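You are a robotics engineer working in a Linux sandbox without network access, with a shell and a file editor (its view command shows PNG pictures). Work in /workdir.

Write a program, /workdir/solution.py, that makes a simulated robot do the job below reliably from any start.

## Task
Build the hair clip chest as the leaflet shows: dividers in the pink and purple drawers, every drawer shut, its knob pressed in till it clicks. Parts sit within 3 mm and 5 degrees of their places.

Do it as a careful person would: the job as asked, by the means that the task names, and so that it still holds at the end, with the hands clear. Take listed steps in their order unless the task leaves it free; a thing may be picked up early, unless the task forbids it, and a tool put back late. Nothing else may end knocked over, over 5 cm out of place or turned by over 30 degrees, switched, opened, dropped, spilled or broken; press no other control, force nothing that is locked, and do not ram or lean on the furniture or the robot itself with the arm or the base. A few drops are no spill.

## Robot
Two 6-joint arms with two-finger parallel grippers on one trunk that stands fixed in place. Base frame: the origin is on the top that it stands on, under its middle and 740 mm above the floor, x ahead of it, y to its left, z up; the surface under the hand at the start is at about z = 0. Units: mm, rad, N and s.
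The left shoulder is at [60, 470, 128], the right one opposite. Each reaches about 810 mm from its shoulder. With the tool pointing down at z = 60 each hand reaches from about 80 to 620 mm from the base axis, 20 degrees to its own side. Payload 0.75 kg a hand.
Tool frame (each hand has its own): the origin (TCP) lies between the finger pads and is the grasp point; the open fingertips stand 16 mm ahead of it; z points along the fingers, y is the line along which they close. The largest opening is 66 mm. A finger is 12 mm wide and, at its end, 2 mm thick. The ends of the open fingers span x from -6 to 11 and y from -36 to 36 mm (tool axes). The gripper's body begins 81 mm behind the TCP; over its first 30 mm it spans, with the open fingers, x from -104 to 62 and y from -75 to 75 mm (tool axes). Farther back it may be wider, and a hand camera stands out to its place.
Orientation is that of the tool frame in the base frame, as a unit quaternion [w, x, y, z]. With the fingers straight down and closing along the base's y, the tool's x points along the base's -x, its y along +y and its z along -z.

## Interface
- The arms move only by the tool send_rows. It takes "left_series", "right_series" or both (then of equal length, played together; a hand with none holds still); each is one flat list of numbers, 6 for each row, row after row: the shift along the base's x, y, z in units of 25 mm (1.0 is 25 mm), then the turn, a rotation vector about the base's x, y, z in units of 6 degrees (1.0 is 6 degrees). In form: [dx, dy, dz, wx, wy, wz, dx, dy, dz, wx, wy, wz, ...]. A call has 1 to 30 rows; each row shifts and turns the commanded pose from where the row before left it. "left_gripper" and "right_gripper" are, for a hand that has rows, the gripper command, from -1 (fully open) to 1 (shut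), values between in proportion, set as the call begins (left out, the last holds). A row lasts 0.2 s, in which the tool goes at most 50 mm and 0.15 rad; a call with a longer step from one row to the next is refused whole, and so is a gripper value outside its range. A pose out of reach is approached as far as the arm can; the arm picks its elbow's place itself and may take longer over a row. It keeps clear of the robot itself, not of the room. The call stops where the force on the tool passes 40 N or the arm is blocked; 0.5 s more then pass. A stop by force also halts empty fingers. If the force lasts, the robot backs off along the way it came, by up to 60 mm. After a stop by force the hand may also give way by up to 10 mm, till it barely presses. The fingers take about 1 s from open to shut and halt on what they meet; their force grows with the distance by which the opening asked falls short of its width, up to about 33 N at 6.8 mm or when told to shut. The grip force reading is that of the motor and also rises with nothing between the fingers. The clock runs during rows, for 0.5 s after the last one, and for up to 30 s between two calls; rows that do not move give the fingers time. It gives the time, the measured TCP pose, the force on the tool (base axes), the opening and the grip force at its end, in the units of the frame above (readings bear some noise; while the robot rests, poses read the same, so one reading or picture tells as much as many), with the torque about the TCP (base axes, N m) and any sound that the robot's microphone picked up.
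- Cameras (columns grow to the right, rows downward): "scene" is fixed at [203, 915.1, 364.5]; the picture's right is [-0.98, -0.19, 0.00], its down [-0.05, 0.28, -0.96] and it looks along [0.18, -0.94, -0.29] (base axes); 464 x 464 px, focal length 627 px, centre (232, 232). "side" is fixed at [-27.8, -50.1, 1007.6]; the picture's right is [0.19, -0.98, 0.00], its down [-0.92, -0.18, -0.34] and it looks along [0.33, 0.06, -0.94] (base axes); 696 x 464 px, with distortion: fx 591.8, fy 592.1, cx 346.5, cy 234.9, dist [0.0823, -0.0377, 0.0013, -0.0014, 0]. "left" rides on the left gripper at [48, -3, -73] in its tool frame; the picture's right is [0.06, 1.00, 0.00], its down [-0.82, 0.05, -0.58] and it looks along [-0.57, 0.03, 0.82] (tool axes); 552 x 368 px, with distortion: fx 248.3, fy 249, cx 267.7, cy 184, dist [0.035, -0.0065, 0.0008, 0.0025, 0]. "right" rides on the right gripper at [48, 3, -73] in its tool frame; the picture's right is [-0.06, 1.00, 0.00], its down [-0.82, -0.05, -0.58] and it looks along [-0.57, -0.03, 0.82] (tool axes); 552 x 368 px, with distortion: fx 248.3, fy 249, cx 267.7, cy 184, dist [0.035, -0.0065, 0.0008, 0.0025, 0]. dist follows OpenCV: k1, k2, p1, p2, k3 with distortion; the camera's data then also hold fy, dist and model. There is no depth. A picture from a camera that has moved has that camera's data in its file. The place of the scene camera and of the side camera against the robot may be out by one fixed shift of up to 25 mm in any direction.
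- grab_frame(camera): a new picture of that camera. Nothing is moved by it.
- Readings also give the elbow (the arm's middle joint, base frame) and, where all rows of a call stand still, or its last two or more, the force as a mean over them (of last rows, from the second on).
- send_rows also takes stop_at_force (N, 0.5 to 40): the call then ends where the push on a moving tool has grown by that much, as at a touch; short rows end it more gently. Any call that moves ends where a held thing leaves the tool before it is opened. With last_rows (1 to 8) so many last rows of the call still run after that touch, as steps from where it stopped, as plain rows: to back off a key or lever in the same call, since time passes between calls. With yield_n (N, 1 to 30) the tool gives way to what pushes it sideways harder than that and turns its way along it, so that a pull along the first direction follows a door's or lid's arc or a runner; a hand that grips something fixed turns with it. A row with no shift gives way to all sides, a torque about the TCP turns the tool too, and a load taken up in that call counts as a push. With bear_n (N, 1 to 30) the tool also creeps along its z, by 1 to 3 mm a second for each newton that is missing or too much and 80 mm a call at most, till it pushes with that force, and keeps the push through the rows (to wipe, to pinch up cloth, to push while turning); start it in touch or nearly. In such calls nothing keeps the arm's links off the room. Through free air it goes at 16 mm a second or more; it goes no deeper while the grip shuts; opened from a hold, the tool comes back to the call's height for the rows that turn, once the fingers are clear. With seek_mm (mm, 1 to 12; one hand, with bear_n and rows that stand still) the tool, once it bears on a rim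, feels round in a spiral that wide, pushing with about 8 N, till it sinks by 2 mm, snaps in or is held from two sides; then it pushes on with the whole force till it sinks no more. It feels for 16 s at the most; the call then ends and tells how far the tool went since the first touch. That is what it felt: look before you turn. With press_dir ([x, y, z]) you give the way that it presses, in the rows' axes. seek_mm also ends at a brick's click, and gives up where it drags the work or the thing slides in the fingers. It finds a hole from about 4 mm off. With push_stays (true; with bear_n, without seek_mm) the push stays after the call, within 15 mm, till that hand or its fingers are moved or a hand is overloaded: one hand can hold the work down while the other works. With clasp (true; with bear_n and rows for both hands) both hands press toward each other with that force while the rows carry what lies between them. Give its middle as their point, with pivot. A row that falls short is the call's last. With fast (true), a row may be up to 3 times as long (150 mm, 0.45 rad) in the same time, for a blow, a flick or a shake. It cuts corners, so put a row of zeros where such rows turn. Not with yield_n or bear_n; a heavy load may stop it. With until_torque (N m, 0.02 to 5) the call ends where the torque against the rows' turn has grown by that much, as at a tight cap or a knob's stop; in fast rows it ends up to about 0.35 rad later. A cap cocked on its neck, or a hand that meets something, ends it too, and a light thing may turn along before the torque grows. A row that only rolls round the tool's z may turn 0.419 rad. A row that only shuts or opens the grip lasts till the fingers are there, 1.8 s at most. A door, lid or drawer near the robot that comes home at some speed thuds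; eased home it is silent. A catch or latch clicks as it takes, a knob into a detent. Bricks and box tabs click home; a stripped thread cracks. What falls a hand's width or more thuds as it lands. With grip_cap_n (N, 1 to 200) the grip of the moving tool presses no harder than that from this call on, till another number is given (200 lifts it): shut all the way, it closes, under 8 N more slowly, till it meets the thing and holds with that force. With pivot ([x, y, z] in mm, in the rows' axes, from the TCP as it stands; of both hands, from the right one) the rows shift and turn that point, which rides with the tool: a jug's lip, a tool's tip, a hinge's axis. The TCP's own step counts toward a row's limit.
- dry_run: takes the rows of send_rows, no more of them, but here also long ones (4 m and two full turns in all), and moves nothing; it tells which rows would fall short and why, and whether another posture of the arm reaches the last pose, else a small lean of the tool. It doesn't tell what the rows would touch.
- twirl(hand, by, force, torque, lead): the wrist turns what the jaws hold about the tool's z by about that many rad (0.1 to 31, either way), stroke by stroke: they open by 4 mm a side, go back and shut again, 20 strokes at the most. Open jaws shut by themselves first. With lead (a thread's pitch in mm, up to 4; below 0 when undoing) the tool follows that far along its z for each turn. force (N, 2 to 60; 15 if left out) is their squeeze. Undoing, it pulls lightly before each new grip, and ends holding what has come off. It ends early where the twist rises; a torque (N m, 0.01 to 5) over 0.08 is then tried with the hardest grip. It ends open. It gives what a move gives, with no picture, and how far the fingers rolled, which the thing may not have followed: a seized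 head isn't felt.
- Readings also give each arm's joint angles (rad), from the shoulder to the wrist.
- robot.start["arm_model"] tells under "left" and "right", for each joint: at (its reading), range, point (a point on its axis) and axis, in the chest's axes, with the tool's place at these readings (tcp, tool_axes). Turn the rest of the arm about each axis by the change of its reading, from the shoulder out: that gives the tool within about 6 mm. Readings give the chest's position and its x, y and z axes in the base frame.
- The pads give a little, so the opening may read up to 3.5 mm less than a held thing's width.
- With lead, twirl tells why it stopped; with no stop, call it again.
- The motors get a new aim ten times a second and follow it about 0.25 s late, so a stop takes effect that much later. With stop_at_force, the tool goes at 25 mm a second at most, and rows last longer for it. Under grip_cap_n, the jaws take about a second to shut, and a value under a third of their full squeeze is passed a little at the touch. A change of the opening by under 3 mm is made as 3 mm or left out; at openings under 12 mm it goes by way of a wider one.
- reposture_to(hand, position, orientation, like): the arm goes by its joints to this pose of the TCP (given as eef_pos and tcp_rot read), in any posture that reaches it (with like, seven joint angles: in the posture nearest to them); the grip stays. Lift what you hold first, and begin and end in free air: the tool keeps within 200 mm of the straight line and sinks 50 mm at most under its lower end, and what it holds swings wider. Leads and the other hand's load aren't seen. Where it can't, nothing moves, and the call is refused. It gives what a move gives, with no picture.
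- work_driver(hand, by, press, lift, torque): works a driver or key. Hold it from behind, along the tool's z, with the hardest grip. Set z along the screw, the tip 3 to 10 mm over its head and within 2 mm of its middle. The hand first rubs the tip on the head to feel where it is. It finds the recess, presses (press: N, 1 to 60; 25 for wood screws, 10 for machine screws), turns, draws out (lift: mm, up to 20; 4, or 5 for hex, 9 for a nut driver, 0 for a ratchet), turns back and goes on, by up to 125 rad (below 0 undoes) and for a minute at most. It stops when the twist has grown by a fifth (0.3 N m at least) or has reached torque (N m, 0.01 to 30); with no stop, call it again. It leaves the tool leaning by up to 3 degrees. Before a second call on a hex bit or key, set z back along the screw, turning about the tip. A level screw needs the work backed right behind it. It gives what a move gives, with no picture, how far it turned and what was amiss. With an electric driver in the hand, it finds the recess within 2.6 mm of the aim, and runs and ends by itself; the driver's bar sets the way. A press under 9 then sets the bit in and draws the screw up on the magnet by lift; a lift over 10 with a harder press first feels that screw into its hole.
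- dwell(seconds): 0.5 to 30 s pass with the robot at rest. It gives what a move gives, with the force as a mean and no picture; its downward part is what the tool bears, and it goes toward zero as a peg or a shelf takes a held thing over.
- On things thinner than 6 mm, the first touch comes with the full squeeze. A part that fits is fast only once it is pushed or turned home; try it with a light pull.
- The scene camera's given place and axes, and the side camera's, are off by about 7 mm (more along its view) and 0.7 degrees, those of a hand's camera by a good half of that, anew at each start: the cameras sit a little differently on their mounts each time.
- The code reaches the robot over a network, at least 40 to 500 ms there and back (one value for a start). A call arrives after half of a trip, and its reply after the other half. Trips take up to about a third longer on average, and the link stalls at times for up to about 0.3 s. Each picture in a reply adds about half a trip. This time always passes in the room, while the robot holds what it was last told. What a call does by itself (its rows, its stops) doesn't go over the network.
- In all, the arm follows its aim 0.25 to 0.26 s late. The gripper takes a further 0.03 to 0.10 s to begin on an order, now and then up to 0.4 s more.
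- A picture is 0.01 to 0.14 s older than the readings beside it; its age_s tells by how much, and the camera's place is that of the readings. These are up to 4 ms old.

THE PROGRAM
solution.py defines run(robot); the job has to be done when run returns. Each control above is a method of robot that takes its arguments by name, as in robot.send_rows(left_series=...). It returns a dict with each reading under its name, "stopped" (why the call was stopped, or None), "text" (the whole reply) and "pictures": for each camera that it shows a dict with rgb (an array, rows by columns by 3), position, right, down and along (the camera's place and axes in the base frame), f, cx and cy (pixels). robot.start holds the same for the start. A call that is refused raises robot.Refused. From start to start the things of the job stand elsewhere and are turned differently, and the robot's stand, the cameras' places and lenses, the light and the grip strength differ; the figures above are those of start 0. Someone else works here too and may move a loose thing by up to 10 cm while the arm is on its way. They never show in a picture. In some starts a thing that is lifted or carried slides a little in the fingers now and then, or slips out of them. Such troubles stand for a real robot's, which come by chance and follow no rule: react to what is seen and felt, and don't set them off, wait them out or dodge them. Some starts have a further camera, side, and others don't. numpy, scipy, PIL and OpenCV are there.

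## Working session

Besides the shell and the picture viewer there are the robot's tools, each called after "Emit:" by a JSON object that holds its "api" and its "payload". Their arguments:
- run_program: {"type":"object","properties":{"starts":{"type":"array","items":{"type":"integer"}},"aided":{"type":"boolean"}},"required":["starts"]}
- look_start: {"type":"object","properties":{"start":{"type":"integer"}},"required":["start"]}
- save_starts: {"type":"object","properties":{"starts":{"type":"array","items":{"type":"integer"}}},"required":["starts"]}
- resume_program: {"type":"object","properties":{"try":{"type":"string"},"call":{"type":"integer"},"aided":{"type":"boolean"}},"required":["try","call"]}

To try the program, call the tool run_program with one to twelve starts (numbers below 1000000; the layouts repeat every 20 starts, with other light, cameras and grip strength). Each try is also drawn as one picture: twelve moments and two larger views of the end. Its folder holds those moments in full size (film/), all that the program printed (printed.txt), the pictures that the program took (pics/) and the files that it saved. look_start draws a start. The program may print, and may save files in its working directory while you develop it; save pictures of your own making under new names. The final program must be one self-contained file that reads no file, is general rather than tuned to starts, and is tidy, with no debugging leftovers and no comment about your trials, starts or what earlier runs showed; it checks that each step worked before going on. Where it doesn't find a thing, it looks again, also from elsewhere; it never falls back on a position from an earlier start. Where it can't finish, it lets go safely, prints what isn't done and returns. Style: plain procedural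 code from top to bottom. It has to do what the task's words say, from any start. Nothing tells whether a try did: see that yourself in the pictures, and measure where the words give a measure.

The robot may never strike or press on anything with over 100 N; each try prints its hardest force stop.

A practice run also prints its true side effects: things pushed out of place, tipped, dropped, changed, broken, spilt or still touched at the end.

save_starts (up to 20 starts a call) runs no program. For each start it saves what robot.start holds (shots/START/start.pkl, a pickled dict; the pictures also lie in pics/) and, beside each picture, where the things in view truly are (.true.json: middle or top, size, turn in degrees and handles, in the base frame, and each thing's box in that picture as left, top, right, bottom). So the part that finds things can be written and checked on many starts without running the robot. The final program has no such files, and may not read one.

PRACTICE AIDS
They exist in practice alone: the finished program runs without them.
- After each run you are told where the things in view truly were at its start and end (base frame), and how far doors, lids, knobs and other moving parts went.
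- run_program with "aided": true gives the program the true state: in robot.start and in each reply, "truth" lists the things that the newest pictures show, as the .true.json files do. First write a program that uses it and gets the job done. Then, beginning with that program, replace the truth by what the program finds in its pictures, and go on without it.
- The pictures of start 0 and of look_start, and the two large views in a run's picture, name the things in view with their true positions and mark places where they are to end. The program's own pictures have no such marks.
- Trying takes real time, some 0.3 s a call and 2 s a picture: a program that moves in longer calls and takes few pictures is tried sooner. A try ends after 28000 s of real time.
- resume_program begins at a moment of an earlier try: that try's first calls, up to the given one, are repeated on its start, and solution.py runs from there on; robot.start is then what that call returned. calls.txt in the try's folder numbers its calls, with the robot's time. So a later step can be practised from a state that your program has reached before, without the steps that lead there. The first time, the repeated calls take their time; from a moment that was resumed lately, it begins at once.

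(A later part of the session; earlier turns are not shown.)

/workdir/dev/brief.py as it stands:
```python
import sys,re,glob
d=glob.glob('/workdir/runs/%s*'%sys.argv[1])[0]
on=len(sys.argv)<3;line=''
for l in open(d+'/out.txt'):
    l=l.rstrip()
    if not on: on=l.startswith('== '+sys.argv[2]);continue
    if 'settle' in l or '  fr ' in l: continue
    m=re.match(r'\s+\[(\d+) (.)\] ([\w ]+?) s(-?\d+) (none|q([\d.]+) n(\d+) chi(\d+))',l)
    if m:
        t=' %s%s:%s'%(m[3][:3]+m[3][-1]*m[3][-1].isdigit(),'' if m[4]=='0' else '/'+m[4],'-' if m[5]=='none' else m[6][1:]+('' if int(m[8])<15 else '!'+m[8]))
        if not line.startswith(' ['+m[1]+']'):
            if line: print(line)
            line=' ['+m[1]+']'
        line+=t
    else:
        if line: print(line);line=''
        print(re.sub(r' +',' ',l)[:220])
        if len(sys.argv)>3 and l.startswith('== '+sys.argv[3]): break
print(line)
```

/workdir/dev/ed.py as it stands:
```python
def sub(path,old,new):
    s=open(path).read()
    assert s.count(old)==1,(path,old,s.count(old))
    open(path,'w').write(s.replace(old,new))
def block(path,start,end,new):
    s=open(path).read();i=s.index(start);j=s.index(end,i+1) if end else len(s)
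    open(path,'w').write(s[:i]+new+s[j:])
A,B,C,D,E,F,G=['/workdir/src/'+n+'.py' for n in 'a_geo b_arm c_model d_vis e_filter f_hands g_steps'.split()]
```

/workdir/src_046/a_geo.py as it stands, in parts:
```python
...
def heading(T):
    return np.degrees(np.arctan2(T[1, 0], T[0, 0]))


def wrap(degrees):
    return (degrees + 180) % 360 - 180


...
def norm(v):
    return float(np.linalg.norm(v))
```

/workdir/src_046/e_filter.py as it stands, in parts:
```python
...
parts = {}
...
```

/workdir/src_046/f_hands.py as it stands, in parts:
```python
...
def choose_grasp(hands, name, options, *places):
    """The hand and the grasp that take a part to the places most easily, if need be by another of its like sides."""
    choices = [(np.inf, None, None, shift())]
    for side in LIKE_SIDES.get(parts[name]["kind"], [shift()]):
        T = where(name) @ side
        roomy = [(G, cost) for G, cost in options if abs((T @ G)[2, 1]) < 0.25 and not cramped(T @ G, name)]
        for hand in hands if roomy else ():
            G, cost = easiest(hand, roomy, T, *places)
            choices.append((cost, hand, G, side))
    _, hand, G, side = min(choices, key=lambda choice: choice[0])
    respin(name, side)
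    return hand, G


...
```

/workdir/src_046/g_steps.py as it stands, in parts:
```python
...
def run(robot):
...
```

View /workdir/runs/046_start100/film.png

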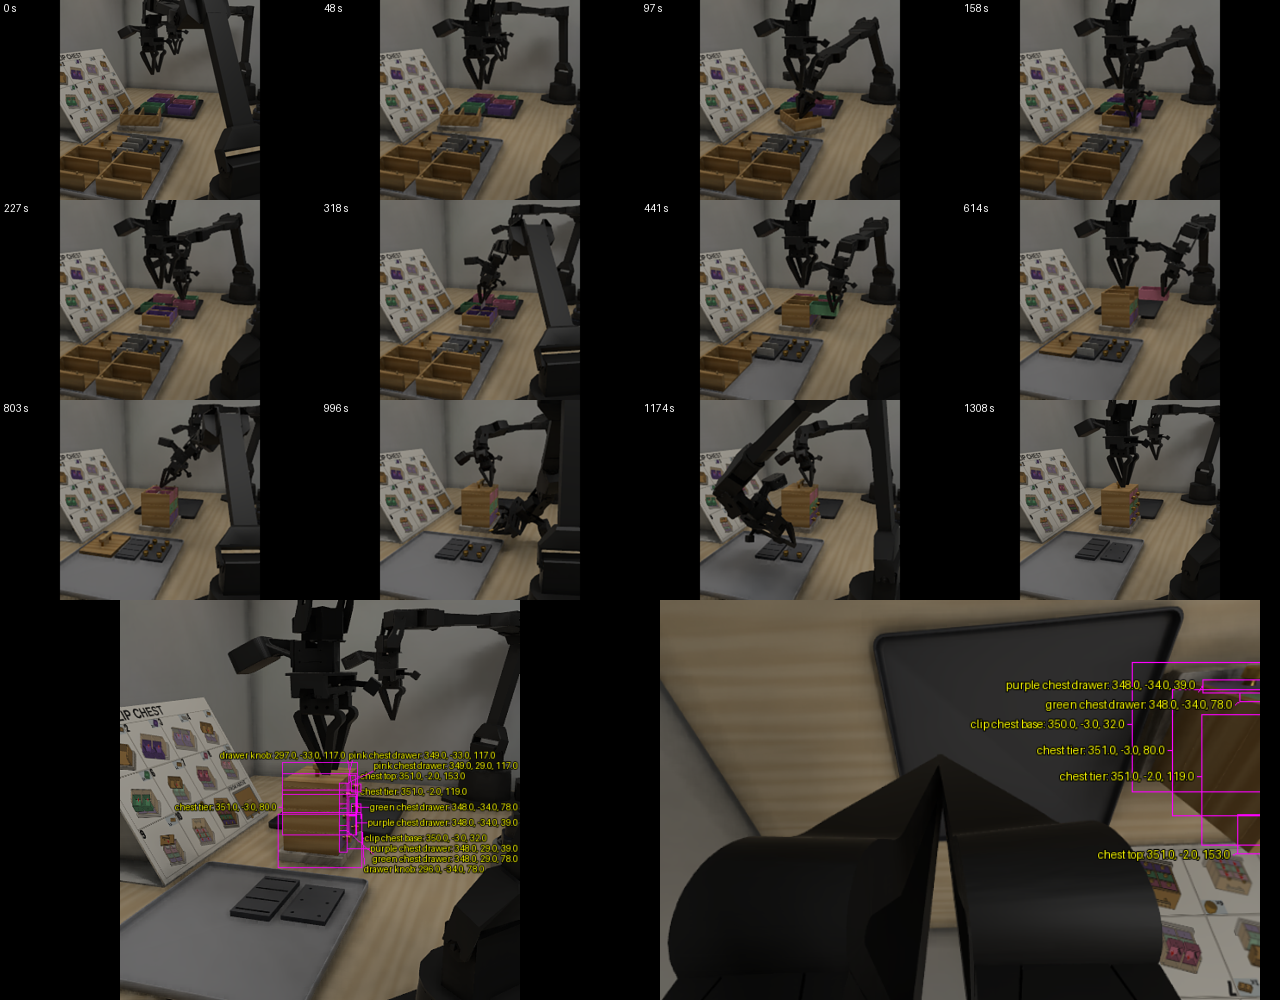

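```bash
cd /workdir; python3 - <<'E'
exec(open('dev/ed.py').read())
sub(F,'''            choices.append((cost, hand, G, side))
''','''            turned = parts[name]["kind"] == "top" and abs(wrap(heading(T) - heading(places[0]))) > 90
            choices.append((cost + turned, hand, G, side))
''')
E
python3 dev/brief.py 046_start117 "27 " | cut -c1-150 | head -130
```

```text
 [487] top:.80
 held [ 6.6 0.28 1.39 -0. 0. -0.01] [4.2, 4.4, 21.2]
 [494] kno1:.87 kno3:.38!22 kno4:.92 kno5:.89 kno3/-1:.93 kno6/-1:.89
 [497] kno3:.90
 [500] kno3:.75
 pick miss knob 3 [ 0.83 -0.18 -0.13 0.13 0.17 -0.15]
 [511] bas:.66!26
 moved base 0.5
 [511] pur2:.72 pur2/3:.68 kno3:.94
 [513] bas:.80 pur2:.79 pur2/3:.79 kno3:.72
 before [ 0.14 -0.11 2.26] [-0.13 -0.11 -0.2 ] [0. 0. 0.]
 wipe [-0.07 1.9 0.01] (0, 0)
 wipe [ 0.62 -0.69 -0.23] (-4, 0)
 wipe [-0.78 -0.06 0.07] (0, 0)
 wipe [ 1.27 -0.76 -0.08] (4, 0)
 wipe [ 4.29 0.59 -0.11] (4, 2)
 wipe [ 2.86 3.4 -0.03] (0, 2)
 wipe [ 0.97 1.41 -0.29] (-4, 2)
 wipe [-2.94 0.43 -2.55] (-4, -2)
 sunk [-3.54 0.31 -3.86]
 push 4 0.0
 push 8 0.3818571323561917
 TEXT 531 heard: snap
 pushed 12 True
 [535] bas:.81 kno3:.75
 end [ 31.84 -43.57 38.02] 0.38899319161771473
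== 28 put_knob None at call 536 t=1241 cpu=75
 [540] kno1:.93 kno2:.90 kno4:.91 kno6:.88 kno5/-1:.89
 [543] kno5:.82
 [546] kno5:.87
 pick miss knob 5 [-0.3 0.4 -0.33 0.08 0.28 -0.04]
 [555] bas:.70 pur1:.91 pur1/3:.90 kno5:.81
 [557] bas:.69 pur1:.84 pur1/3:.84 kno5:.63
 before [-0.32 -0.3 2.62] [-0.07 -0.16 -0.01] [0. 0. 0.]
 wipe [-1.7 -0.22 -3.47] (0, 0)
 TEXT 561 heard: snap
 sunk [-2.98 0.42 -4.65]
 pushed 4 True
 [565] bas:.78 kno5:.76
 end [-31.26 -43.33 38.48] 0.2286297717575394
== 29 put_knob None at call 566 t=1314 cpu=79
 [570] kno1:.89 kno2:.90 kno6:.91 kno4/-1:.94
 [572] kno4:.92
 [575] kno4:.91
 pick miss knob 4 [-0.33 0.51 -0.21 -0.05 -0.18 0.09]
 [582] tie1:.85 gre1:.88 gre1/3:.89 kno4:.62
 [584] tie1:.89 gre1:.94 gre1/3:.94 kno4:.72
 before [-0.11 -0.13 2.54] [-0.02 0.05 -0.43] [0. 0. 0.]
 wipe [ 1.14 -0.15 -4.31] (0, 0)
 sunk [ 0.86 0.27 -4.54]
 push 4 0.0
 push 8 0.005717674055743211
 TEXT 595 heard: snap
 pushed 12 True
 [599] tie1:.89 kno4:.93
 end [ 32.04 -43.3 20.24] 0.21875715182540034
== 30 put_knob None at call 600 t=1395 cpu=82
 [604] kno1:.91 kno2:.87 kno6/-1:.87
 [607] kno6:.87
 [610] kno6:.94
 pick miss knob 6 [ 0.32 -0.08 -0.25 0.04 -0.31 -0.27]
 [617] tie1:.78 gre2:.88 gre2/3:.89 kno6:.64
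 [619] tie1:.82 gre2:.88 gre2/3:.88 kno6:.67
 before [ 0.02 -0.88 2.42] [-0.25 -0.01 0. ] [0. 0. 0.]
 wipe [ 1.59 0.59 -0.01] (0, 0)
 wipe [ 1.33 -0.52 0.21] (-4, 0)
 wipe [-0.87 0.2 0.15] (0, 0)
 wipe [ 0.45 0.19 -0.1 ] (4, 0)
 wipe [ 5.76 -0.72 -0.11] (4, 2)
 wipe [ 3.77 2.44 -0.44] (0, 2)
 wipe [ 1.72 1.29 -0.46] (-4, 2)
 wipe [-2.66 2.18 -0.58] (-4, -2)
 wipe [-2.44 -4.49 -0.79] (0, -2)
 wipe [ 0.29 -1.41 -0.54] (4, -2)
 wipe [ 5.62 -2.11 -0.76] (0, 0)
 wipe [ 4.31 -1.38 -0.59] (0, 0)
 [640] tie1:.85 gre2:.88 gre2/3:.88 kno6:.66!30
 moved knob 6 0.5
 before [-0.09 0.42 2.58] [ 0.12 -0.04 0.23] [0. 0. 0.]
 wipe [ 1.83 -0.56 -0.41] (0, 0)
 wipe [ 1.56 -0.54 -0.52] (-4, 0)
 wipe [-2.88 -0.48 -1.39] (0, 0)
 sunk [-2.23 -0.65 -1.75]
 wipe [-0.98 -0.88 -4.38] (4, 0)
 sunk [-1.9 -0.49 -4.78]
 push 4 0.0
 push 8 0.21959470140794482
 TEXT 652 heard: snap
 pushed 12 True
 [656] tie1:.84 kno6:.91
 end [-31.37 -43.41 19.79] 0.27670017753860066
== 31 put_knob None at call 657 t=1523 cpu=85
 [661] kno2:.89 kno1/-1:.94
 [663] kno1:.90
 [666] kno1:.93
 pick miss knob 1 [-0.29 -0.16 -0.02 -0.32 0.11 0.43]
 [675] tie2:.86 pin2:.92 pin2/3:.92 kno1:.64
 [677] tie2:.69 pin2:.94 pin2/3:.94 kno1:.66
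 before [ 0.32 -0.38 2.5 ] [ 0.16 -0.02 0.08] [0. 0. 0.]
 wipe [ 2.63 -2.96 -0.65] (0, 0)
 wipe [ 1.56 -1.93 -0.52] (-4, 0)
 wipe [-0.96 -1.59 -0.85] (0, 0)
 wipe [ 0.54 -0.66 -1.46] (4, 0)
 sunk [-0.12 -0.6 -2.74]
 push 4 0.0
 push 8 1.0318991322531523
 push 12 1.4741112954209143
 push 16 2.062867413642173
 TEXT 691 heard: snap
 pushed 20 True
 [695] tie2:.81 kno1:.57
 end [ 31.7 -44.3 20.08] 0.7178263026510763
== 32 put_knob None at call 696 t=1614 cpu=88
 [700] kno2/-1:.90
 [702] kno2:.86
 [705] kno2:.93
 pick miss knob 2 [-0.36 -0.27 0.42 -0.01 0.06 0.28]
 [713] tie2:.72 pin1:.86 pin1/3:.86 kno2:.53 kno2/3:.51 kno2/9:.53
 [715] tie2:.66 pin1:.81 pin1/3:.80 kno2:.73
 before [-0.16 0.15 2.68] [-0.04 0.19 -0.21] [0. 0. 0.]
 wipe [-0.56 0.05 -3.39] (0, 0)
 sunk [-1.46 0.43 -4.71]
 push 4 0.0
 push 8 0.02392336980501417
 push 12 0.4536196700898877
 TEXT 727 heard: snap
 pushed 16 True
 [731] tie2:.85!16 kno2:.66
 end [-31.52 -43.13 20. ] 0.10246835996480286
== 33 put_knob None at call 732 t=1702 cpu=91
```

```bash
cd /workdir; python3 - <<'E'
import re,glob,collections,numpy as np
cnt=collections.defaultdict(list);bef=collections.defaultdict(list);gaps=[];slid=[];endd=[];forces=[];miss=collections.defaultdict(list)
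f=lambda s:np.array(s.split(),float)
for d in sorted(glob.glob('runs/046_*')+glob.glob('runs/042_*')):
    n=0;w=0;b=[];last=None
    for l in open(d+'/out.txt'):
        if l.startswith('  pressed'): n+=1
        if l.startswith('  wipe'): w+=1
        m=re.match(r'  before \[([^\]]*)\]',l)
        if m: b.append(f(m[1]))
        m=re.match(r'  pushed (\d+) (\w+)',l)
        if m: forces.append((int(m[1]),m[2]))
        m=re.match(r'  pick miss (\w+)[ \d]*\[([^\]]*)\]',l)
        if m: miss[m[1]].append(np.linalg.norm(f(m[2])[:3]))
        m=re.match(r'== \d+ (\w+)',l)
        if m:
            if m[1] in('put_drawer','put_divider','put_on'): cnt[m[1]].append((n,d[5:]))
            if m[1]=='put_knob': cnt['wipes'].append((w,d[5:]));cnt['knob lineups'].append((len(b),d[5:]))
            n=w=0;b=[]
for k,v in cnt.items(): print(k,sorted(collections.Counter(x for x,_ in v).items()),sorted(v)[-4:])
print(sorted(collections.Counter(forces).items()))
for k,v in miss.items(): print(k,np.percentile(v,[50,90,99,100]).round(1))
E
```

```text
put_drawer [(1, 139), (2, 5)] [(2, '042_start95'), (2, '042_start96'), (2, '042_start97'), (2, '046_start110')]
put_divider [(2, 55), (3, 25), (4, 7), (5, 3), (6, 4), (7, 1)] [(6, '046_start109'), (6, '046_start109'), (6, '046_start112'), (7, '042_start91')]
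put_on [(1, 60), (2, 9), (3, 1), (5, 1)] [(2, '046_start103'), (2, '046_start112'), (3, '042_start97'), (5, '046_start115')]
wipes [(1, 70), (2, 26), (3, 9), (4, 19), (5, 7), (6, 2), (7, 1), (8, 1), (9, 1), (16, 1)] [(7, '042_start98'), (8, '046_start117'), (9, '046_start105'), (16, '046_start117')]
knob lineups [(1, 136), (2, 1)] [(1, '046_start117'), (1, '046_start117'), (1, '046_start117'), (2, '046_start117')]
[((4, 'True'), 38), ((8, 'True'), 20), ((12, 'True'), 46), ((16, 'True'), 23), ((20, 'True'), 10)]
base [0.6 0.9 2.7 3. ]
purple [0.6 0.8 0.9 0.9]
divider [0.6 0.9 1.  1.4]
tier [0.6 0.8 1.5 1.8]
green [0.7 0.9 2.5 3.6]
pink [0.6 0.9 1.2 1.3]
top [0.6 0.8 0.9 0.9]
knob [0.7 3.5 8.7 9.4]
```

```bash
cd /workdir; python3 - <<'E'
import re,subprocess
for d,kind,mn in (('046_start109','put_divider',6),('046_start112','put_divider',6),('042_start91','put_divider',7),('046_start115','put_on',5),('042_start97','put_on',3)):
    t=subprocess.run(['python3','dev/brief.py',d],capture_output=True,text=True).stdout
    for m in re.finditer(r'(?s)(.*?)(== \d+ (\w+)[^\n]*\n)',t):
        if m[3]==kind and m[1].count('pressed')>=mn:
            L=m[1].split('\n');i=max(k for k,l in enumerate(L) if 'pick miss' in l)
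            print(d);print('\n'.join(l[:120] for l in L[i:]),m[2])
E
```

```text
046_start109
 pick miss divider 4 [ 0.05 0.27 0.62 0.08 -0.19 -0.11]
 [147] bas:.83 pur2:.79 pur2/3:.79 div4:.85
 [149] bas:.79 pur2:.77 pur2/3:.77 div4:.87
 before [-0.39 -0.03 1.8 ] [ 0.07 -0.17 0.13] [0. 0. 0.]
 pressed [-0.76 -0.56 -2.13]
 [157] bas:.86 pur2:.73 pur2/3:.72 div4:.87
 before [ 0.5 -0.22 2.49] [-0.02 -0.25 -0.1 ] [0. 0. 0.]
 pressed [ 1.22 1.36 -0.76]
 [163] bas:.86 pur2:.73 pur2/3:.73 div4:.84
 before [0.51 0.65 3.02] [ 0.15 -0.19 -0.04] [0.7 0. 0. ]
 pressed [ 1.93 -0.02 -0.89]
 [170] bas:.77 pur2:.66 pur2/3:.66 div4:.82
 before [-0.75 0.38 3.64] [ 0.08 -0.23 0.03] [-0.7 0. 0. ]
 pressed [-0.15 0.52 -1.46]
 [179] bas:.82 pur2:.73 pur2/3:.73 div4:.88!28
 moved divider 4 0.5
 before [0.06 0.49 2.31] [-0.01 0. -0.13] [0. 0.7 0. ]
 pressed [-0.37 -0.08 -5.24]
 [182] bas:.83 pur2:.76 pur2/3:.76 div4:.87
 before [-0.33 -0.18 2.12] [-0.07 0.36 0.04] [0. 0. 0.]
 pressed [-0.24 -0.78 -5.3 ]
 rise -1.690156906751291
 [186] bas:.85 pur2:.79!17 pur2/3:.79!17 div4:.86
 in [-0.45 -0.05 22.12]
 == 8 put_divider divider 4 at call 187 t=363 cpu=40

046_start109
 pick miss divider 3 [-0.01 0.46 0.44 -0.14 -0.11 -0.08]
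 [377] tie2:.81!16 pin1:.84 pin1/3:.84 div3:.83
 [379] tie2:.80 pin1:.81 pin1/3:.81 div3:.88
 before [-0.37 0.17 2.51] [ 0.08 -0.31 0.12] [0. 0. 0.]
 pressed [-0.46 -0.11 -2.2 ]
 [385] tie2:.77 pin1:.79 pin1/3:.79 div3:.90
 before [ 0.1 -0.21 3.24] [-0.14 -0.04 0.14] [0. 0. 0.]
 pressed [ 1.35 0.84 -0.86]
 [392] tie2:.79 pin1:.81 pin1/3:.81 div3:.90
 before [0.87 0.34 2.14] [-0.29 -0.22 0.09] [0.7 0. 0. ]
 pressed [ 1.67 1.09 -1.11]
 [398] tie2:.79 pin1:.82 pin1/3:.82 div3:.90
 before [-0.8 0.04 3.01] [-0.53 0.14 -0.08] [-0.7 0. 0. ]
 pressed [-0.49 1. -0.62]
 [403] tie2:.79 pin1:.80 pin1/3:.80 div3:.90
 before [0.09 1.16 2.51] [-0.29 -0.24 -0.27] [0. 0.7 0. ]
 pressed [-0.13 0.71 -7.43]
 [408] tie2:.77 pin1:.79 pin1/3:.79 div3:.92
 before [-0.44 0.18 2.28] [ 0.25 0.24 -0.25] [0. 0. 0.]
 pressed [-0.05 0.73 -6.49]
 rise -2.986620800258464
 rise 0.6339343152193635
 [415] tie2:.75 pin1:.78 pin1/3:.78 div3:.90
 in [ 0.25 1.12 17.39]
 == 22 put_divider divider 3 at call 416 t=776 cpu=61

046_start112
 pick miss divider 2 [-0.29 -0.1 -0.66 0.1 -0.04 -0.24]
 [410] tie2:.86 pin2:.75 pin2/3:.75 div2:.85
 [412] tie2:.86 pin2:.76 pin2/3:.76 div2:.87
 before [ 0.16 -0.02 2.09] [ 0.54 -0.05 -0.27] [0. 0. 0.]
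 pressed [ 1.56 1.46 -0.25]
 [418] tie2:.80 pin2:.76 pin2/3:.77 div2:.87
 before [-0.18 -0.11 2.4 ] [ 0.08 -0.21 0.1 ] [0. 0. 0.]
 pressed [ 1.56 1.95 -0.39]
 [425] tie2:.82 pin2:.78 pin2/3:.78 div2:.86
 before [0.62 0.24 2.8 ] [ 0.26 -0.64 0.35] [0.7 0. 0. ]
 pressed [ 2.64 0.74 -0.71]
 [429] tie2:.86 pin2:.77 pin2/3:.77 div2:.92
 before [-0.93 -0.29 2.14] [0.01 0.09 0.02] [-0.7 0. 0. ]
 pressed [-0.02 1.11 -0.07]
 [435] tie2:.84 pin2:.78 pin2/3:.78 div2:.86
 before [0.05 0.88 2.96] [-0.03 -0.09 0.01] [0. 0.7 0. ]
 pressed [-0.5 0.22 -6.56]
 [440] tie2:.74 pin2:.77 pin2/3:.81 div2:.86
 before [ 0.41 -0.03 2.44] [-0.17 -0.08 -0.07] [0. 0. 0.]
 pressed [-1.28 -2.36 -9.64]
 rise 3.2704841617253635
 rise 3.864850911689757
 rise 2.3368184912696677
 rise 1.3666996766738464
 [449] tie2:.85!20 pin2:.47!33 pin2/3:.80!777
 moved pink 2 4
 [449] div2:.92
 in [-0.61 0.72 18.18]
 == 24 put_divider divider 2 at call 450 t=947 cpu=62

042_start91
 pick miss divider 1 [-0.56 0.32 -0.05 -0.05 -0.04 -0.15]
 [149] bas:.80 pur1:.82 pur1/3:.82 div1:.80
 [151] bas:.88 pur1:.86 pur1/3:.86 div1:.92
 before [-0.1 0.39 2.69] [ 0.08 -0.12 0.07] [0. 0. 0.]
 pressed [ 0.99 0.83 -2.17]
 [156] bas:.88 pur1:.82 pur1/3:.82 div1:.89!25
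 moved divider 1 0.5
 before [ 0.59 -0.03 4.02] [ 0.13 0.05 -0.04] [0. 0. 0.]
 pressed [ 0.64 2.18 -2.53]
 [163] bas:.89 pur1:.81 pur1/3:.81 div1:.90!18
 before [0.82 0.21 3.94] [ 0.26 -0.47 0.14] [0. 0. 0.]
 pressed [-0.62 0.17 -0.44]
 [171] bas:.89 pur1:.84!24 pur1/3:.84!24
 moved purple 1 0.5
 [171] div1:.76!102
 moved divider 1 2
 before [-1.51 -2.94 0.17] [-0.58 0.38 -0.19] [0. 0. 0.]
 pressed [ 0.09 0.57 -1.1 ]
 [176] bas:.86 pur1:.83 pur1/3:.83 div1:.96!90
 moved divider 1 1
 before [-0.61 -2.43 -0.47] [-0.32 0.32 -0.18] [0.7 0. 0. ]
 pressed [ 0.79 0.12 -0.67]
 [180] bas:.80 pur1:.81 pur1/3:.81 div1:.83!21
 before [-0.76 -2.26 -0.17] [-0.08 0. 0.02] [-0.7 0. 0. ]
 pressed [-0.91 -2.03 -0.5 ]
 [188] bas:.84 pur1:.80!20 pur1/3:.84!23
 moved purple 1 0.5
 [188] div1:.81
 before [-0.62 1.44 3.1 ] [-0.13 0.16 0.19] [0. 0.7 0. ]
 pressed [-0.5 1.34 -4.31]
 rise -2.4643419053039963
 rise -0.4507570485549621
 [196] bas:.84 pur1:.81 pur1/3:.81 div1:.79
 in [-0.49 1.36 21.35]
 == 6 put_divider divider 1 at call 197 t=411 cpu=59

046_start115
 pick miss top [ 0.41 0.02 -0.59 -0.07 -0.09 0.04]
 [444] tie2:.67
 [447] top:.97!66 top/3:.96!66
 moved top 4
 [448] tie2:.71 top:.68!16
 [450] tie2:.71 top:.73
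 before [-0.22 0.37 2.96] [ 0.04 -0.03 0.17] [0. 0. 0.]
 pressed [ 1.84 0.43 -1.96]
 borne [ 1.66 0.96 -2.88]
 [458] tie2:.79 top:.80!39
 moved top 0.5
 before [ 0.09 -0.59 2.67] [-0.27 0.31 0.06] [0. 0. 0.]
 pressed [ 0.78 -0.17 -0.91]
 borne [-0.57 -0.68 -1.04]
 [466] tie2:.72 top:.79!32
 moved top 0.5
 before [0.55 0.45 3.01] [ 0.16 -0.05 -0.29] [0.7 0. 0. ]
 pressed [ 1.75 -0.71 -0.78]
 borne [ 1.44 -0.64 -0.94]
 [475] tie2:.76 top:.84
 before [-0.68 0.26 3.26] [-0.03 0.11 0.03] [-0.7 0. 0. ]
 pressed [-0.71 -0.55 -0.72]
 borne [-1.01 -0.51 -1.03]
 [485] tie2:.78 top:.82
 before [0.39 1.22 2.94] [ 0.28 -0.11 0.19] [0. 0.7 0. ]
 pressed [ 0.41 0.89 -1.23]
 borne [-2.36 -0.17 -6.75]
 [493] tie2:.77 top:.73!17
 home [-1.52 -0.05 -0.93] [-0.08 -0.01 0.37] -0.8530901434317644
 == 26 put_on top at call 494 t=983 cpu=62

042_start97
 pick miss top [-0.48 0.64 0.04 -0.3 0.09 -0.29]
 [430] tie2:.60!25 tie2/3:.60!29
 moved tier 2 0.5
 [432] top:.92
 [433] tie2:.66 top:.67
 [435] tie2:.69 top:.81
 before [0.12 0.24 2.83] [ 0.33 -0.04 -0.17] [0. 0. 0.]
 pressed [-0. -0.55 -0.16]
 borne [-1.56 -0.13 -1.61]
 [443] tie2:.67 top:.79!25
 moved top 0.5
 before [0.13 0.5 2.99] [ 0.06 -0.11 0.23] [0. 0. 0.]
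 pressed [ 1.25 -0.03 -1.04]
 borne [ 0.2 -1.11 -1.77]
 [453] tie2:.69 top:.77
 before [0.9 0.46 2.35] [ 0.36 -0.2 -0.11] [0.7 0. 0. ]
 pressed [ 0.88 0.49 -1.25]
 borne [-1.38 -0.04 -7.64]
 [463] tie2:.73 top:.59!15 top/3:.62!25 top/9:.65!53
 moved top 0.5
 home [-0.61 0.06 -1.8 ] [ 0.27 -0.81 -0.14] -0.672918354113679
 == 26 put_on top at call 464 t=933 cpu=85
```

```bash
cd /workdir && ls && ls src dev && wc -l src/* && cat dev/mk.sh && diff -r src src_046
```

```text
__pycache__
all_truth.txt
dev
pics
runs
shots
solution.py
src
src_029
src_037
src_041
src_042
src_046
start0
v
dev:
__pycache__
an2.py
an3.py
an4.py
an5.py
an_move.py
brief.py
bund.py
cal1.pkl
cal1.py
cal2.py
col1.py
dbg.py
dry.py
dry.sh
ed.py
fing1.py
fing2.pkl
fing2.py
fing3.py
fit1.pkl
fit1.py
fit2.pkl
fit2.py
fit2d.pkl
fit2t.pkl
fr1.py
fr2.py
fr3.py
fr4.py
fr5.py
fr6.py
k1.py
k10.py
k11.py
k12.py
k13.py
k14.py
k15.py
k16.py
k17.py
k18.py
k2.py
k20.py
k21.py
k22.py
k23.py
k24.py
k3.py
k4.py
k5.py
k6.py
k7.py
k8.py
k9.py
lib.py
mk.sh
mshow.py
p1.py
p2.py
p3.py
p4.py
p5.py
p6.py
plot.py
rect1.py
rib.py
rib2.pkl
rib2.py
rib3.py
s1.py
s2.py
s3.py
s4.py
s5.py
show.py
stat.py
t.py
t_move.py
t_move2.py
tv1.py
v0.py
x1.py
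x2.py
x3.py
x4.py
x5.py
x6.py
zoom.py

src:
a_geo.py
b_arm.py
c_model.py
d_vis.py
e_filter.py
f_hands.py
g_steps.py
   87 src/a_geo.py
  286 src/b_arm.py
  100 src/c_model.py
  291 src/d_vis.py
  366 src/e_filter.py
  405 src/f_hands.py
  473 src/g_steps.py
 2008 total
#!/bin/bash
cd /workdir; cat src/[a-y]_*.py dev/dbg.py dev/$1.py > solution.py; python3 -m py_compile solution.py
diff -r src/f_hands.py src_046/f_hands.py
203,204c203
<             turned = parts[name]["kind"] == "top" and abs(wrap(heading(T) - heading(places[0]))) > 90
<             choices.append((cost + turned, hand, G, side))
---
>             choices.append((cost, hand, G, side))
```

```bash
cd /workdir && cat src/a_geo.py src/b_arm.py
```

```text
"""Builds the hair clip chest in the order of its leaflet.

Every part has a model of its edges. The hand cameras fit these models, and one Kalman filter
keeps the parts' poses together with the errors of the arms' joints and the cameras' mounts.
Units are mm, rad and N unless a name says degrees; poses are 4 x 4 matrices.
"""
import cv2
import numpy as np
from scipy.spatial.transform import Rotation

X, Y, Z = np.eye(3)
DOWN = np.diag([-1.0, 1.0, -1.0, 1.0])
PAD = np.array([3.0, 0.0, 12.0])


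class Trouble(Exception):
    """A step did not work out."""


class Blocked(Trouble):
    """Something keeps the fingers from a part."""


# ---------------------------------------------------------------- geometry

def pose(position=(0, 0, 0), turn=(0, 0, 0)):
    T = np.eye(4)
    T[:3, :3] = cv2.Rodrigues(np.array(turn, float))[0]
    T[:3, 3] = position
    return T


def shift(x=0.0, y=0.0, z=0.0):
    return pose((x, y, z))


def spin(axis, degrees):
    return pose(turn=axis * np.radians(degrees))


def inverse(T):
    out = np.eye(4)
    out[:3, :3] = T[:3, :3].T
    out[:3, 3] = -T[:3, :3].T @ T[:3, 3]
    return out


def carry(T, points):
    return np.asarray(points, float) @ T[:3, :3].T + T[:3, 3]


def turn_of(T):
    return Rotation.from_matrix(T[:3, :3]).as_rotvec()


def nudge(T, step):
    """T after a small shift and turn in its own axes."""
    return T @ pose(step[:3], step[3:])


def step_to(A, B):
    """The shift and turn, in A's axes, that take A to B."""
    D = inverse(A) @ B
    return np.r_[D[:3, 3], turn_of(D)]


def adjoint(T):
    A = np.zeros((6, 6))
    A[:3, :3] = A[3:, 3:] = T[:3, :3]
    A[:3, 3:] = np.cross(T[:3, 3], T[:3, :3].T).T
    return A


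def heading(T):
    return np.degrees(np.arctan2(T[1, 0], T[0, 0]))


def wrap(degrees):
    return (degrees + 180) % 360 - 180


def unit(v):
    return v / (np.linalg.norm(v, axis=-1, keepdims=True) + 1e-12)


def norm(v):
    return float(np.linalg.norm(v))


# ---------------------------------------------------------------- arms

JOINTS = [0, 1, 3, 4, 5, 6]
STIFFNESS = np.array([230.0, 280.0, 270.0, 48.0, 80.0, 10.0])
LOCAL_ERROR = 0.0013
arms = {}
sounds = []


def chain(hand, q):
    """The tool's pose, and the joints' axes and places, at the joint angles q."""
    arm = arms[hand]
    T = shift(z=arm["trunk"])
    axes, places = np.zeros((6, 3)), np.zeros((6, 3))
    for j in range(6):
        axes[j] = T[:3, :3] @ arm["axes"][j]
        places[j] = carry(T, arm["places"][j])
        joint = pose(turn=arm["axes"][j] * (q[j] - arm["home"][j]))
        joint[:3, 3] = arm["places"][j] - joint[:3, :3] @ arm["places"][j]
        T = T @ joint
    return T @ arm["tool"], axes, places


def jacobian(hand, q):
    """The tool's pose, and how the joints shift and turn it in its own axes."""
    T, axes, places = chain(hand, q)
    return T, np.r_[(np.cross(axes, T[:3, 3] - places) @ T[:3, :3]).T, (axes @ T[:3, :3]).T]


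def weight_torque(hand, q):
    """Roughly what the arm's own weight puts on each joint, in N m."""
    T, axes, p = chain(hand, q)
    masses = [(1, 0.79, (p[1] + 2 * p[2]) / 3), (2, 0.32, (p[2] + p[3]) / 2), (3, 0.41, (p[3] + p[4]) / 2),
              (4, 0.12, (p[4] + p[5]) / 2), (5, 0.7, carry(T, (-10, 0, -110)))]
    torque = np.zeros(6)
    for link, mass, middle in masses:
        torque[:link + 1] += mass * 0.00981 * (np.cross(middle - p, -Z) * axes).sum(1)[:link + 1]
    return torque


def local_share(hand, q):
    """How much of the joint error found at the last look still holds at q."""
    return 0.93 * np.exp(-norm(q - arms[hand]["looked"]) / 0.6)


def joint_error(hand, q):
    arm = arms[hand]
    return arm["offset"] + arm["flex"] * weight_torque(hand, q) + arm["local"] * local_share(hand, q)


def true_joints(hand):
    return arms[hand]["q"] + joint_error(hand, arms[hand]["q"])


def tool(hand):
    """Where the tool truly is, as far as the filter knows."""
    return chain(hand, true_joints(hand))[0]


def solve(hand, goal, q=None):
    """Joint angles that put the tool at goal (near q if given), or None."""
    if q is None:
        reach = carry(goal, (0, 0, -200)) - arms[hand]["places"][0]
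        sign = arms[hand]["axes"][0][2]
        q = np.array([np.arctan2(reach[1], reach[0]) * sign, 0.1, 1.5, 0.0, 1.4, 0.0])
        across = inverse(chain(hand, q)[0]) @ goal
        roll = np.arctan2(across[1, 0] - across[0, 1], across[0, 0] + across[1, 1])
        q[5] = roll * jacobian(hand, q)[1][5, 5]
    q = q.copy()
    for _ in range(40):
        T, J = jacobian(hand, q)
        step = np.linalg.lstsq(J, step_to(T, goal), rcond=1e-7)[0]
        q += step / max(1.0, np.abs(step).max() / 0.3)
        if np.abs(step).max() < 1e-5:
            q[5] = (q[5] + np.pi) % (2 * np.pi) - np.pi
            return q if norm(step_to(T, goal)) < 0.1 else None
    return None


def read_pose(reply, hand):
    w, x, y, z = reply[hand + "_tcp_rot"]
    return pose(reply[hand + "_eef_pos"], Rotation.from_quat([x, y, z, w]).as_rotvec())


def take_readings(reply):
    """Joins the coarse joint readings and the finer pose reading of each arm."""
    for hand, arm in arms.items():
        q = np.array(reply[hand + "_joint angles"])[JOINTS]
        T, J = jacobian(hand, q)
        weight = 1 / np.array([0.13] * 3 + [0.0008] * 3)
        A = np.r_[J * weight[:, None], np.eye(6) / 0.0006]
        b = np.r_[step_to(T, read_pose(reply, hand)) * weight, np.zeros(6)]
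        arm["q"] = q + np.linalg.lstsq(A, b, rcond=None)[0]
        arm["width"] = reply[hand + "_width"]
    sounds.extend(line for line in reply["text"].split("\n") if line.startswith("heard"))


def set_up_arms(start):
    for hand in ("left", "right"):
        model = start["arm_model"][hand]
        tip = pose(model["tcp"], turn_of(np.array(model["tool_axes"]).T))
        arms[hand] = dict(axes=unit(np.array(model["axis"])[JOINTS]), places=np.array(model["point"])[JOINTS],
                          home=np.array(model["at"])[JOINTS], limits=np.array(model["range"])[JOINTS],
                          tool=tip, trunk=round(start["chest position"][2]), offset=np.zeros(6), flex=np.zeros(6),
                          local=np.zeros(6), looked=np.zeros(6), trim=np.zeros(6), way_out=[], leaning=None)
    take_readings(start)


def friction(hand, q):
    """The middle and the half width of the lead that the command needs to move each joint."""
    load = weight_torque(hand, q)[1]
    middle = np.array([0, -0.002 - 0.003 * load, -0.0055, 0, -0.001, 0]) + arms[hand]["trim"]
    return middle, np.array([0.0025, 0.0085 + 0.0015 * abs(load), 0.0075, 0.0025, 0.004, 0.0025])


def send_rows(robot, hand, series, **options):
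    """One call. A stop or a row that falls short leaves the command in doubt, and is trouble."""
    reply = robot.send_rows(**{hand + "_series": series}, **options)
    take_readings(reply)
    if reply["stopped"] or "out of reach" in reply["text"]:
        arms[hand]["command"] = chain(hand, arms[hand]["q"])[0]
        raise Trouble(reply["stopped"] or "the arm fell short")
    return reply


def send(robot, hand, commands):
    """Sends joint commands as rows of tool steps. Returns the last reply."""
    arm = arms[hand]
    rows, last = [], arm["command"]
    for q in commands:
        T = chain(hand, q)[0]
        row = np.r_[(T[:3, 3] - last[:3, 3]) / 25, np.degrees(turn_of(T @ inverse(last))) / 6]
        pieces = int(max(norm(row[:3]) / 1.9, norm(row[3:]) / 1.35)) + 1
        rows += [row / pieces] * pieces
        last = T
    arm["command"] = last
    for first in range(0, len(rows), 30):
        series = [float(v) for v in np.ravel(rows[first:first + 30])]
        reply = send_rows(robot, hand, series)
    return reply


def drive(robot, hand, path, origin=None):
    """Follows a path of joint readings, leading each joint by its friction, and relaxes at the end.

    In free air, what is missed at the end trims the next command. A path from a given origin may touch things.
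    """
    arm = arms[hand]
    commands, last = [], arm["q"] if origin is None else origin
    for q in path:
        middle, half = friction(hand, q)
        sense = np.sign(q - last) * (np.abs(q - last) > 2e-4)
        last = np.where(sense != 0, q, last)
        commands.append(q + middle + sense * half)
    reply = send(robot, hand, commands + [commands[-1]] * 2 + [path[-1] + middle])
    if origin is None:
        log('    fr d', hand, *np.r_[path[-1], sense, (path[-1] - arm["q"]) * 1000, arm["trim"] * 1000].round(2))
        arm["trim"] += 0.6 * np.clip(path[-1] - arm["q"], -0.01, 0.01) * (sense != 0)
    return reply


def inch(robot, hand, miss):
    """Makes up a small miss (tool axes) with waist, elbow and wrist. The command only shifts, which it does exactly."""
    arm = arms[hand]
    q, J = arm["q"], jacobian(hand, arm["q"])[1]
    moved, idle = [0, 2, 4], [1, 3, 5]
    step = np.zeros(6)
    step[moved] = np.linalg.solve(J[:3, moved].T @ J[:3, moved] + 900 * np.eye(3), J[:3, moved].T @ miss)
    sense = np.sign(step) * (np.abs(step) * np.linalg.norm(J[:3], axis=0) > 0.15)
    middle, half = friction(hand, q)
    now = solve(hand, arm["command"], q)
    commands = []
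    for lead in (sense * half, sense * half, 0):
        change = q + step + middle + lead - now
        change[idle] = -np.linalg.solve(J[3:, idle].T @ J[3:, idle] + 0.01 * np.eye(3), J[3:, idle].T @ J[3:, moved] @ change[moved])
        commands.append(now + change)
    send(robot, hand, commands)
    log('    fr i', hand, *np.r_[q, sense, (q + step - arm["q"]) * 1000, arm["trim"] * 1000].round(2))
    arm["trim"] += 0.8 * np.clip(q + step - arm["q"], -0.006, 0.006) * (sense != 0)


def readings_for(hand, q):
    """What the joints read when they truly stand at q."""
    return q - joint_error(hand, q - arms[hand]["offset"])


def line(hand, q, goals, pace):
    """True joint angles along straight lines from q through the goals, at most pace mm apart."""
    path = []
    for goal in goals:
        T = chain(hand, q)[0]
        turn = step_to(T, goal)[3:]
        count = int(max(norm(goal[:3, 3] - T[:3, 3]), norm(turn) * 250) / pace) + 1
        for f in np.arange(1, count + 1) / count:
            between = T @ pose(turn=turn * f)
            between[:3, 3] += (goal[:3, 3] - T[:3, 3]) * f
            q = solve(hand, between, q)
            if q is None:
                raise Trouble("a pose on the way is out of reach")
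            path.append(q)
    return path


def move(robot, hand, *goals, pace=20.0):
    return drive(robot, hand, [readings_for(hand, q) for q in line(hand, true_joints(hand), goals, pace)])


def press(robot, hand, *goals, pace=2.0):
    """Aims at the goals in turn, from the first on. The soft joints give about 1 mm for each N."""
    q = solve(hand, goals[0], true_joints(hand))
    if q is None:
        raise Trouble("a pose is out of reach")
    return drive(robot, hand, [readings_for(hand, p) for p in line(hand, q, goals[1:], pace)], readings_for(hand, q))


def bear(robot, hand, q, start, end):
    """With the tool resting on something at the readings q, changes its push (N, base axes) from start to end."""
    T, J = jacobian(hand, q)
    middle, half = friction(hand, q)
    forces = np.linspace(start, end, int(norm(end - start) / 2.5) + 2)[1:]
    leads = np.r_[forces, forces[-1:]] @ T[:3, :3] @ J[:3] / 1000 / STIFFNESS
    return send(robot, hand, q + middle + leads + np.clip(leads / 2, -half, half))


def wipe(robot, hand, step, force):
    """Shifts the tool by a small step while it pushes with the force (both in base axes)."""
    q = arms[hand]["q"]
    T, J = jacobian(hand, q)
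    middle, half = friction(hand, q)
    change = np.linalg.solve(J, np.r_[step @ T[:3, :3], 0, 0, 0])
    lead = force @ T[:3, :3] @ J[:3] / 1000 / STIFFNESS
    lead += middle + np.clip(half * change / 0.002 + lead / 2, -half, half)
    send(robot, hand, [q + lead + change * f for f in np.r_[np.linspace(0, 1, int(norm(step)) + 2), 1]])


def strain(hand, *poses):
    """How near the poses bring the arm to its limits: 0 when at ease, infinite when out of reach."""
    total, limits = 0.0, arms[hand]["limits"]
    for T in poses:
        q = solve(hand, T)
        if q is None:
            return np.inf
        reading, elbow = readings_for(hand, q), chain(hand, q)[2][2]
        room = np.r_[reading - limits[:, 0], limits[:, 1] - reading, reading[2] - 0.45, reading[4] - 0.1, (elbow[1] + 505) / 100]
        if room.min() < 0.08:
            return np.inf
        total += (np.maximum(0, 1 - room / 0.45) ** 2).sum()
    return total


def settle(robot, hand, goal, within=0.5, point=(0, 0, 0)):
    """Brings a point of the tool to where the goal has it, unless something is in the way. Returns how far off it is."""
    trim, last = arms[hand]["trim"].copy(), np.inf
    for tries in range(8):
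        miss = carry(inverse(tool(hand)) @ goal, point) - point
        log('    settle', miss)
        if norm(miss) > 3 and norm(miss - last) < 1.2:
            arms[hand]["trim"] = trim
            break
        if norm(miss) < within + 0.04 * tries ** 2 or tries == 7:
            break
        if norm(miss) > 2.5 or norm(step_to(tool(hand), goal)[3:]) > 0.012:
            move(robot, hand, goal)
        else:
            inch(robot, hand, miss)
        last = miss
    return norm(miss)


def set_grip(robot, hand, width):
    """Asks for an opening in mm, 0 for the full squeeze, and waits for the fingers."""
    if abs(arms[hand]["width"] - width) > 2:
        rows = 1 + int(abs(arms[hand]["width"] - width) / 16)
        send_rows(robot, hand, [0.0] * 6 * rows, **{hand + "_gripper": 1 - width / 33})


def take_command(robot, hand):
    """Gives the arm its present pose outright, so that its command is known from then on."""
    q = arms[hand]["q"]
    T = chain(hand, q + friction(hand, q)[0])[0]
    x, y, z, w = Rotation.from_matrix(T[:3, :3]).as_quat()
    take_readings(robot.reposture_to(hand=hand, position=T[:3, 3].tolist(), orientation=[w, x, y, z],
                                     like=np.insert(q, 2, 0.0).tolist()))
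    arms[hand]["command"] = T
```

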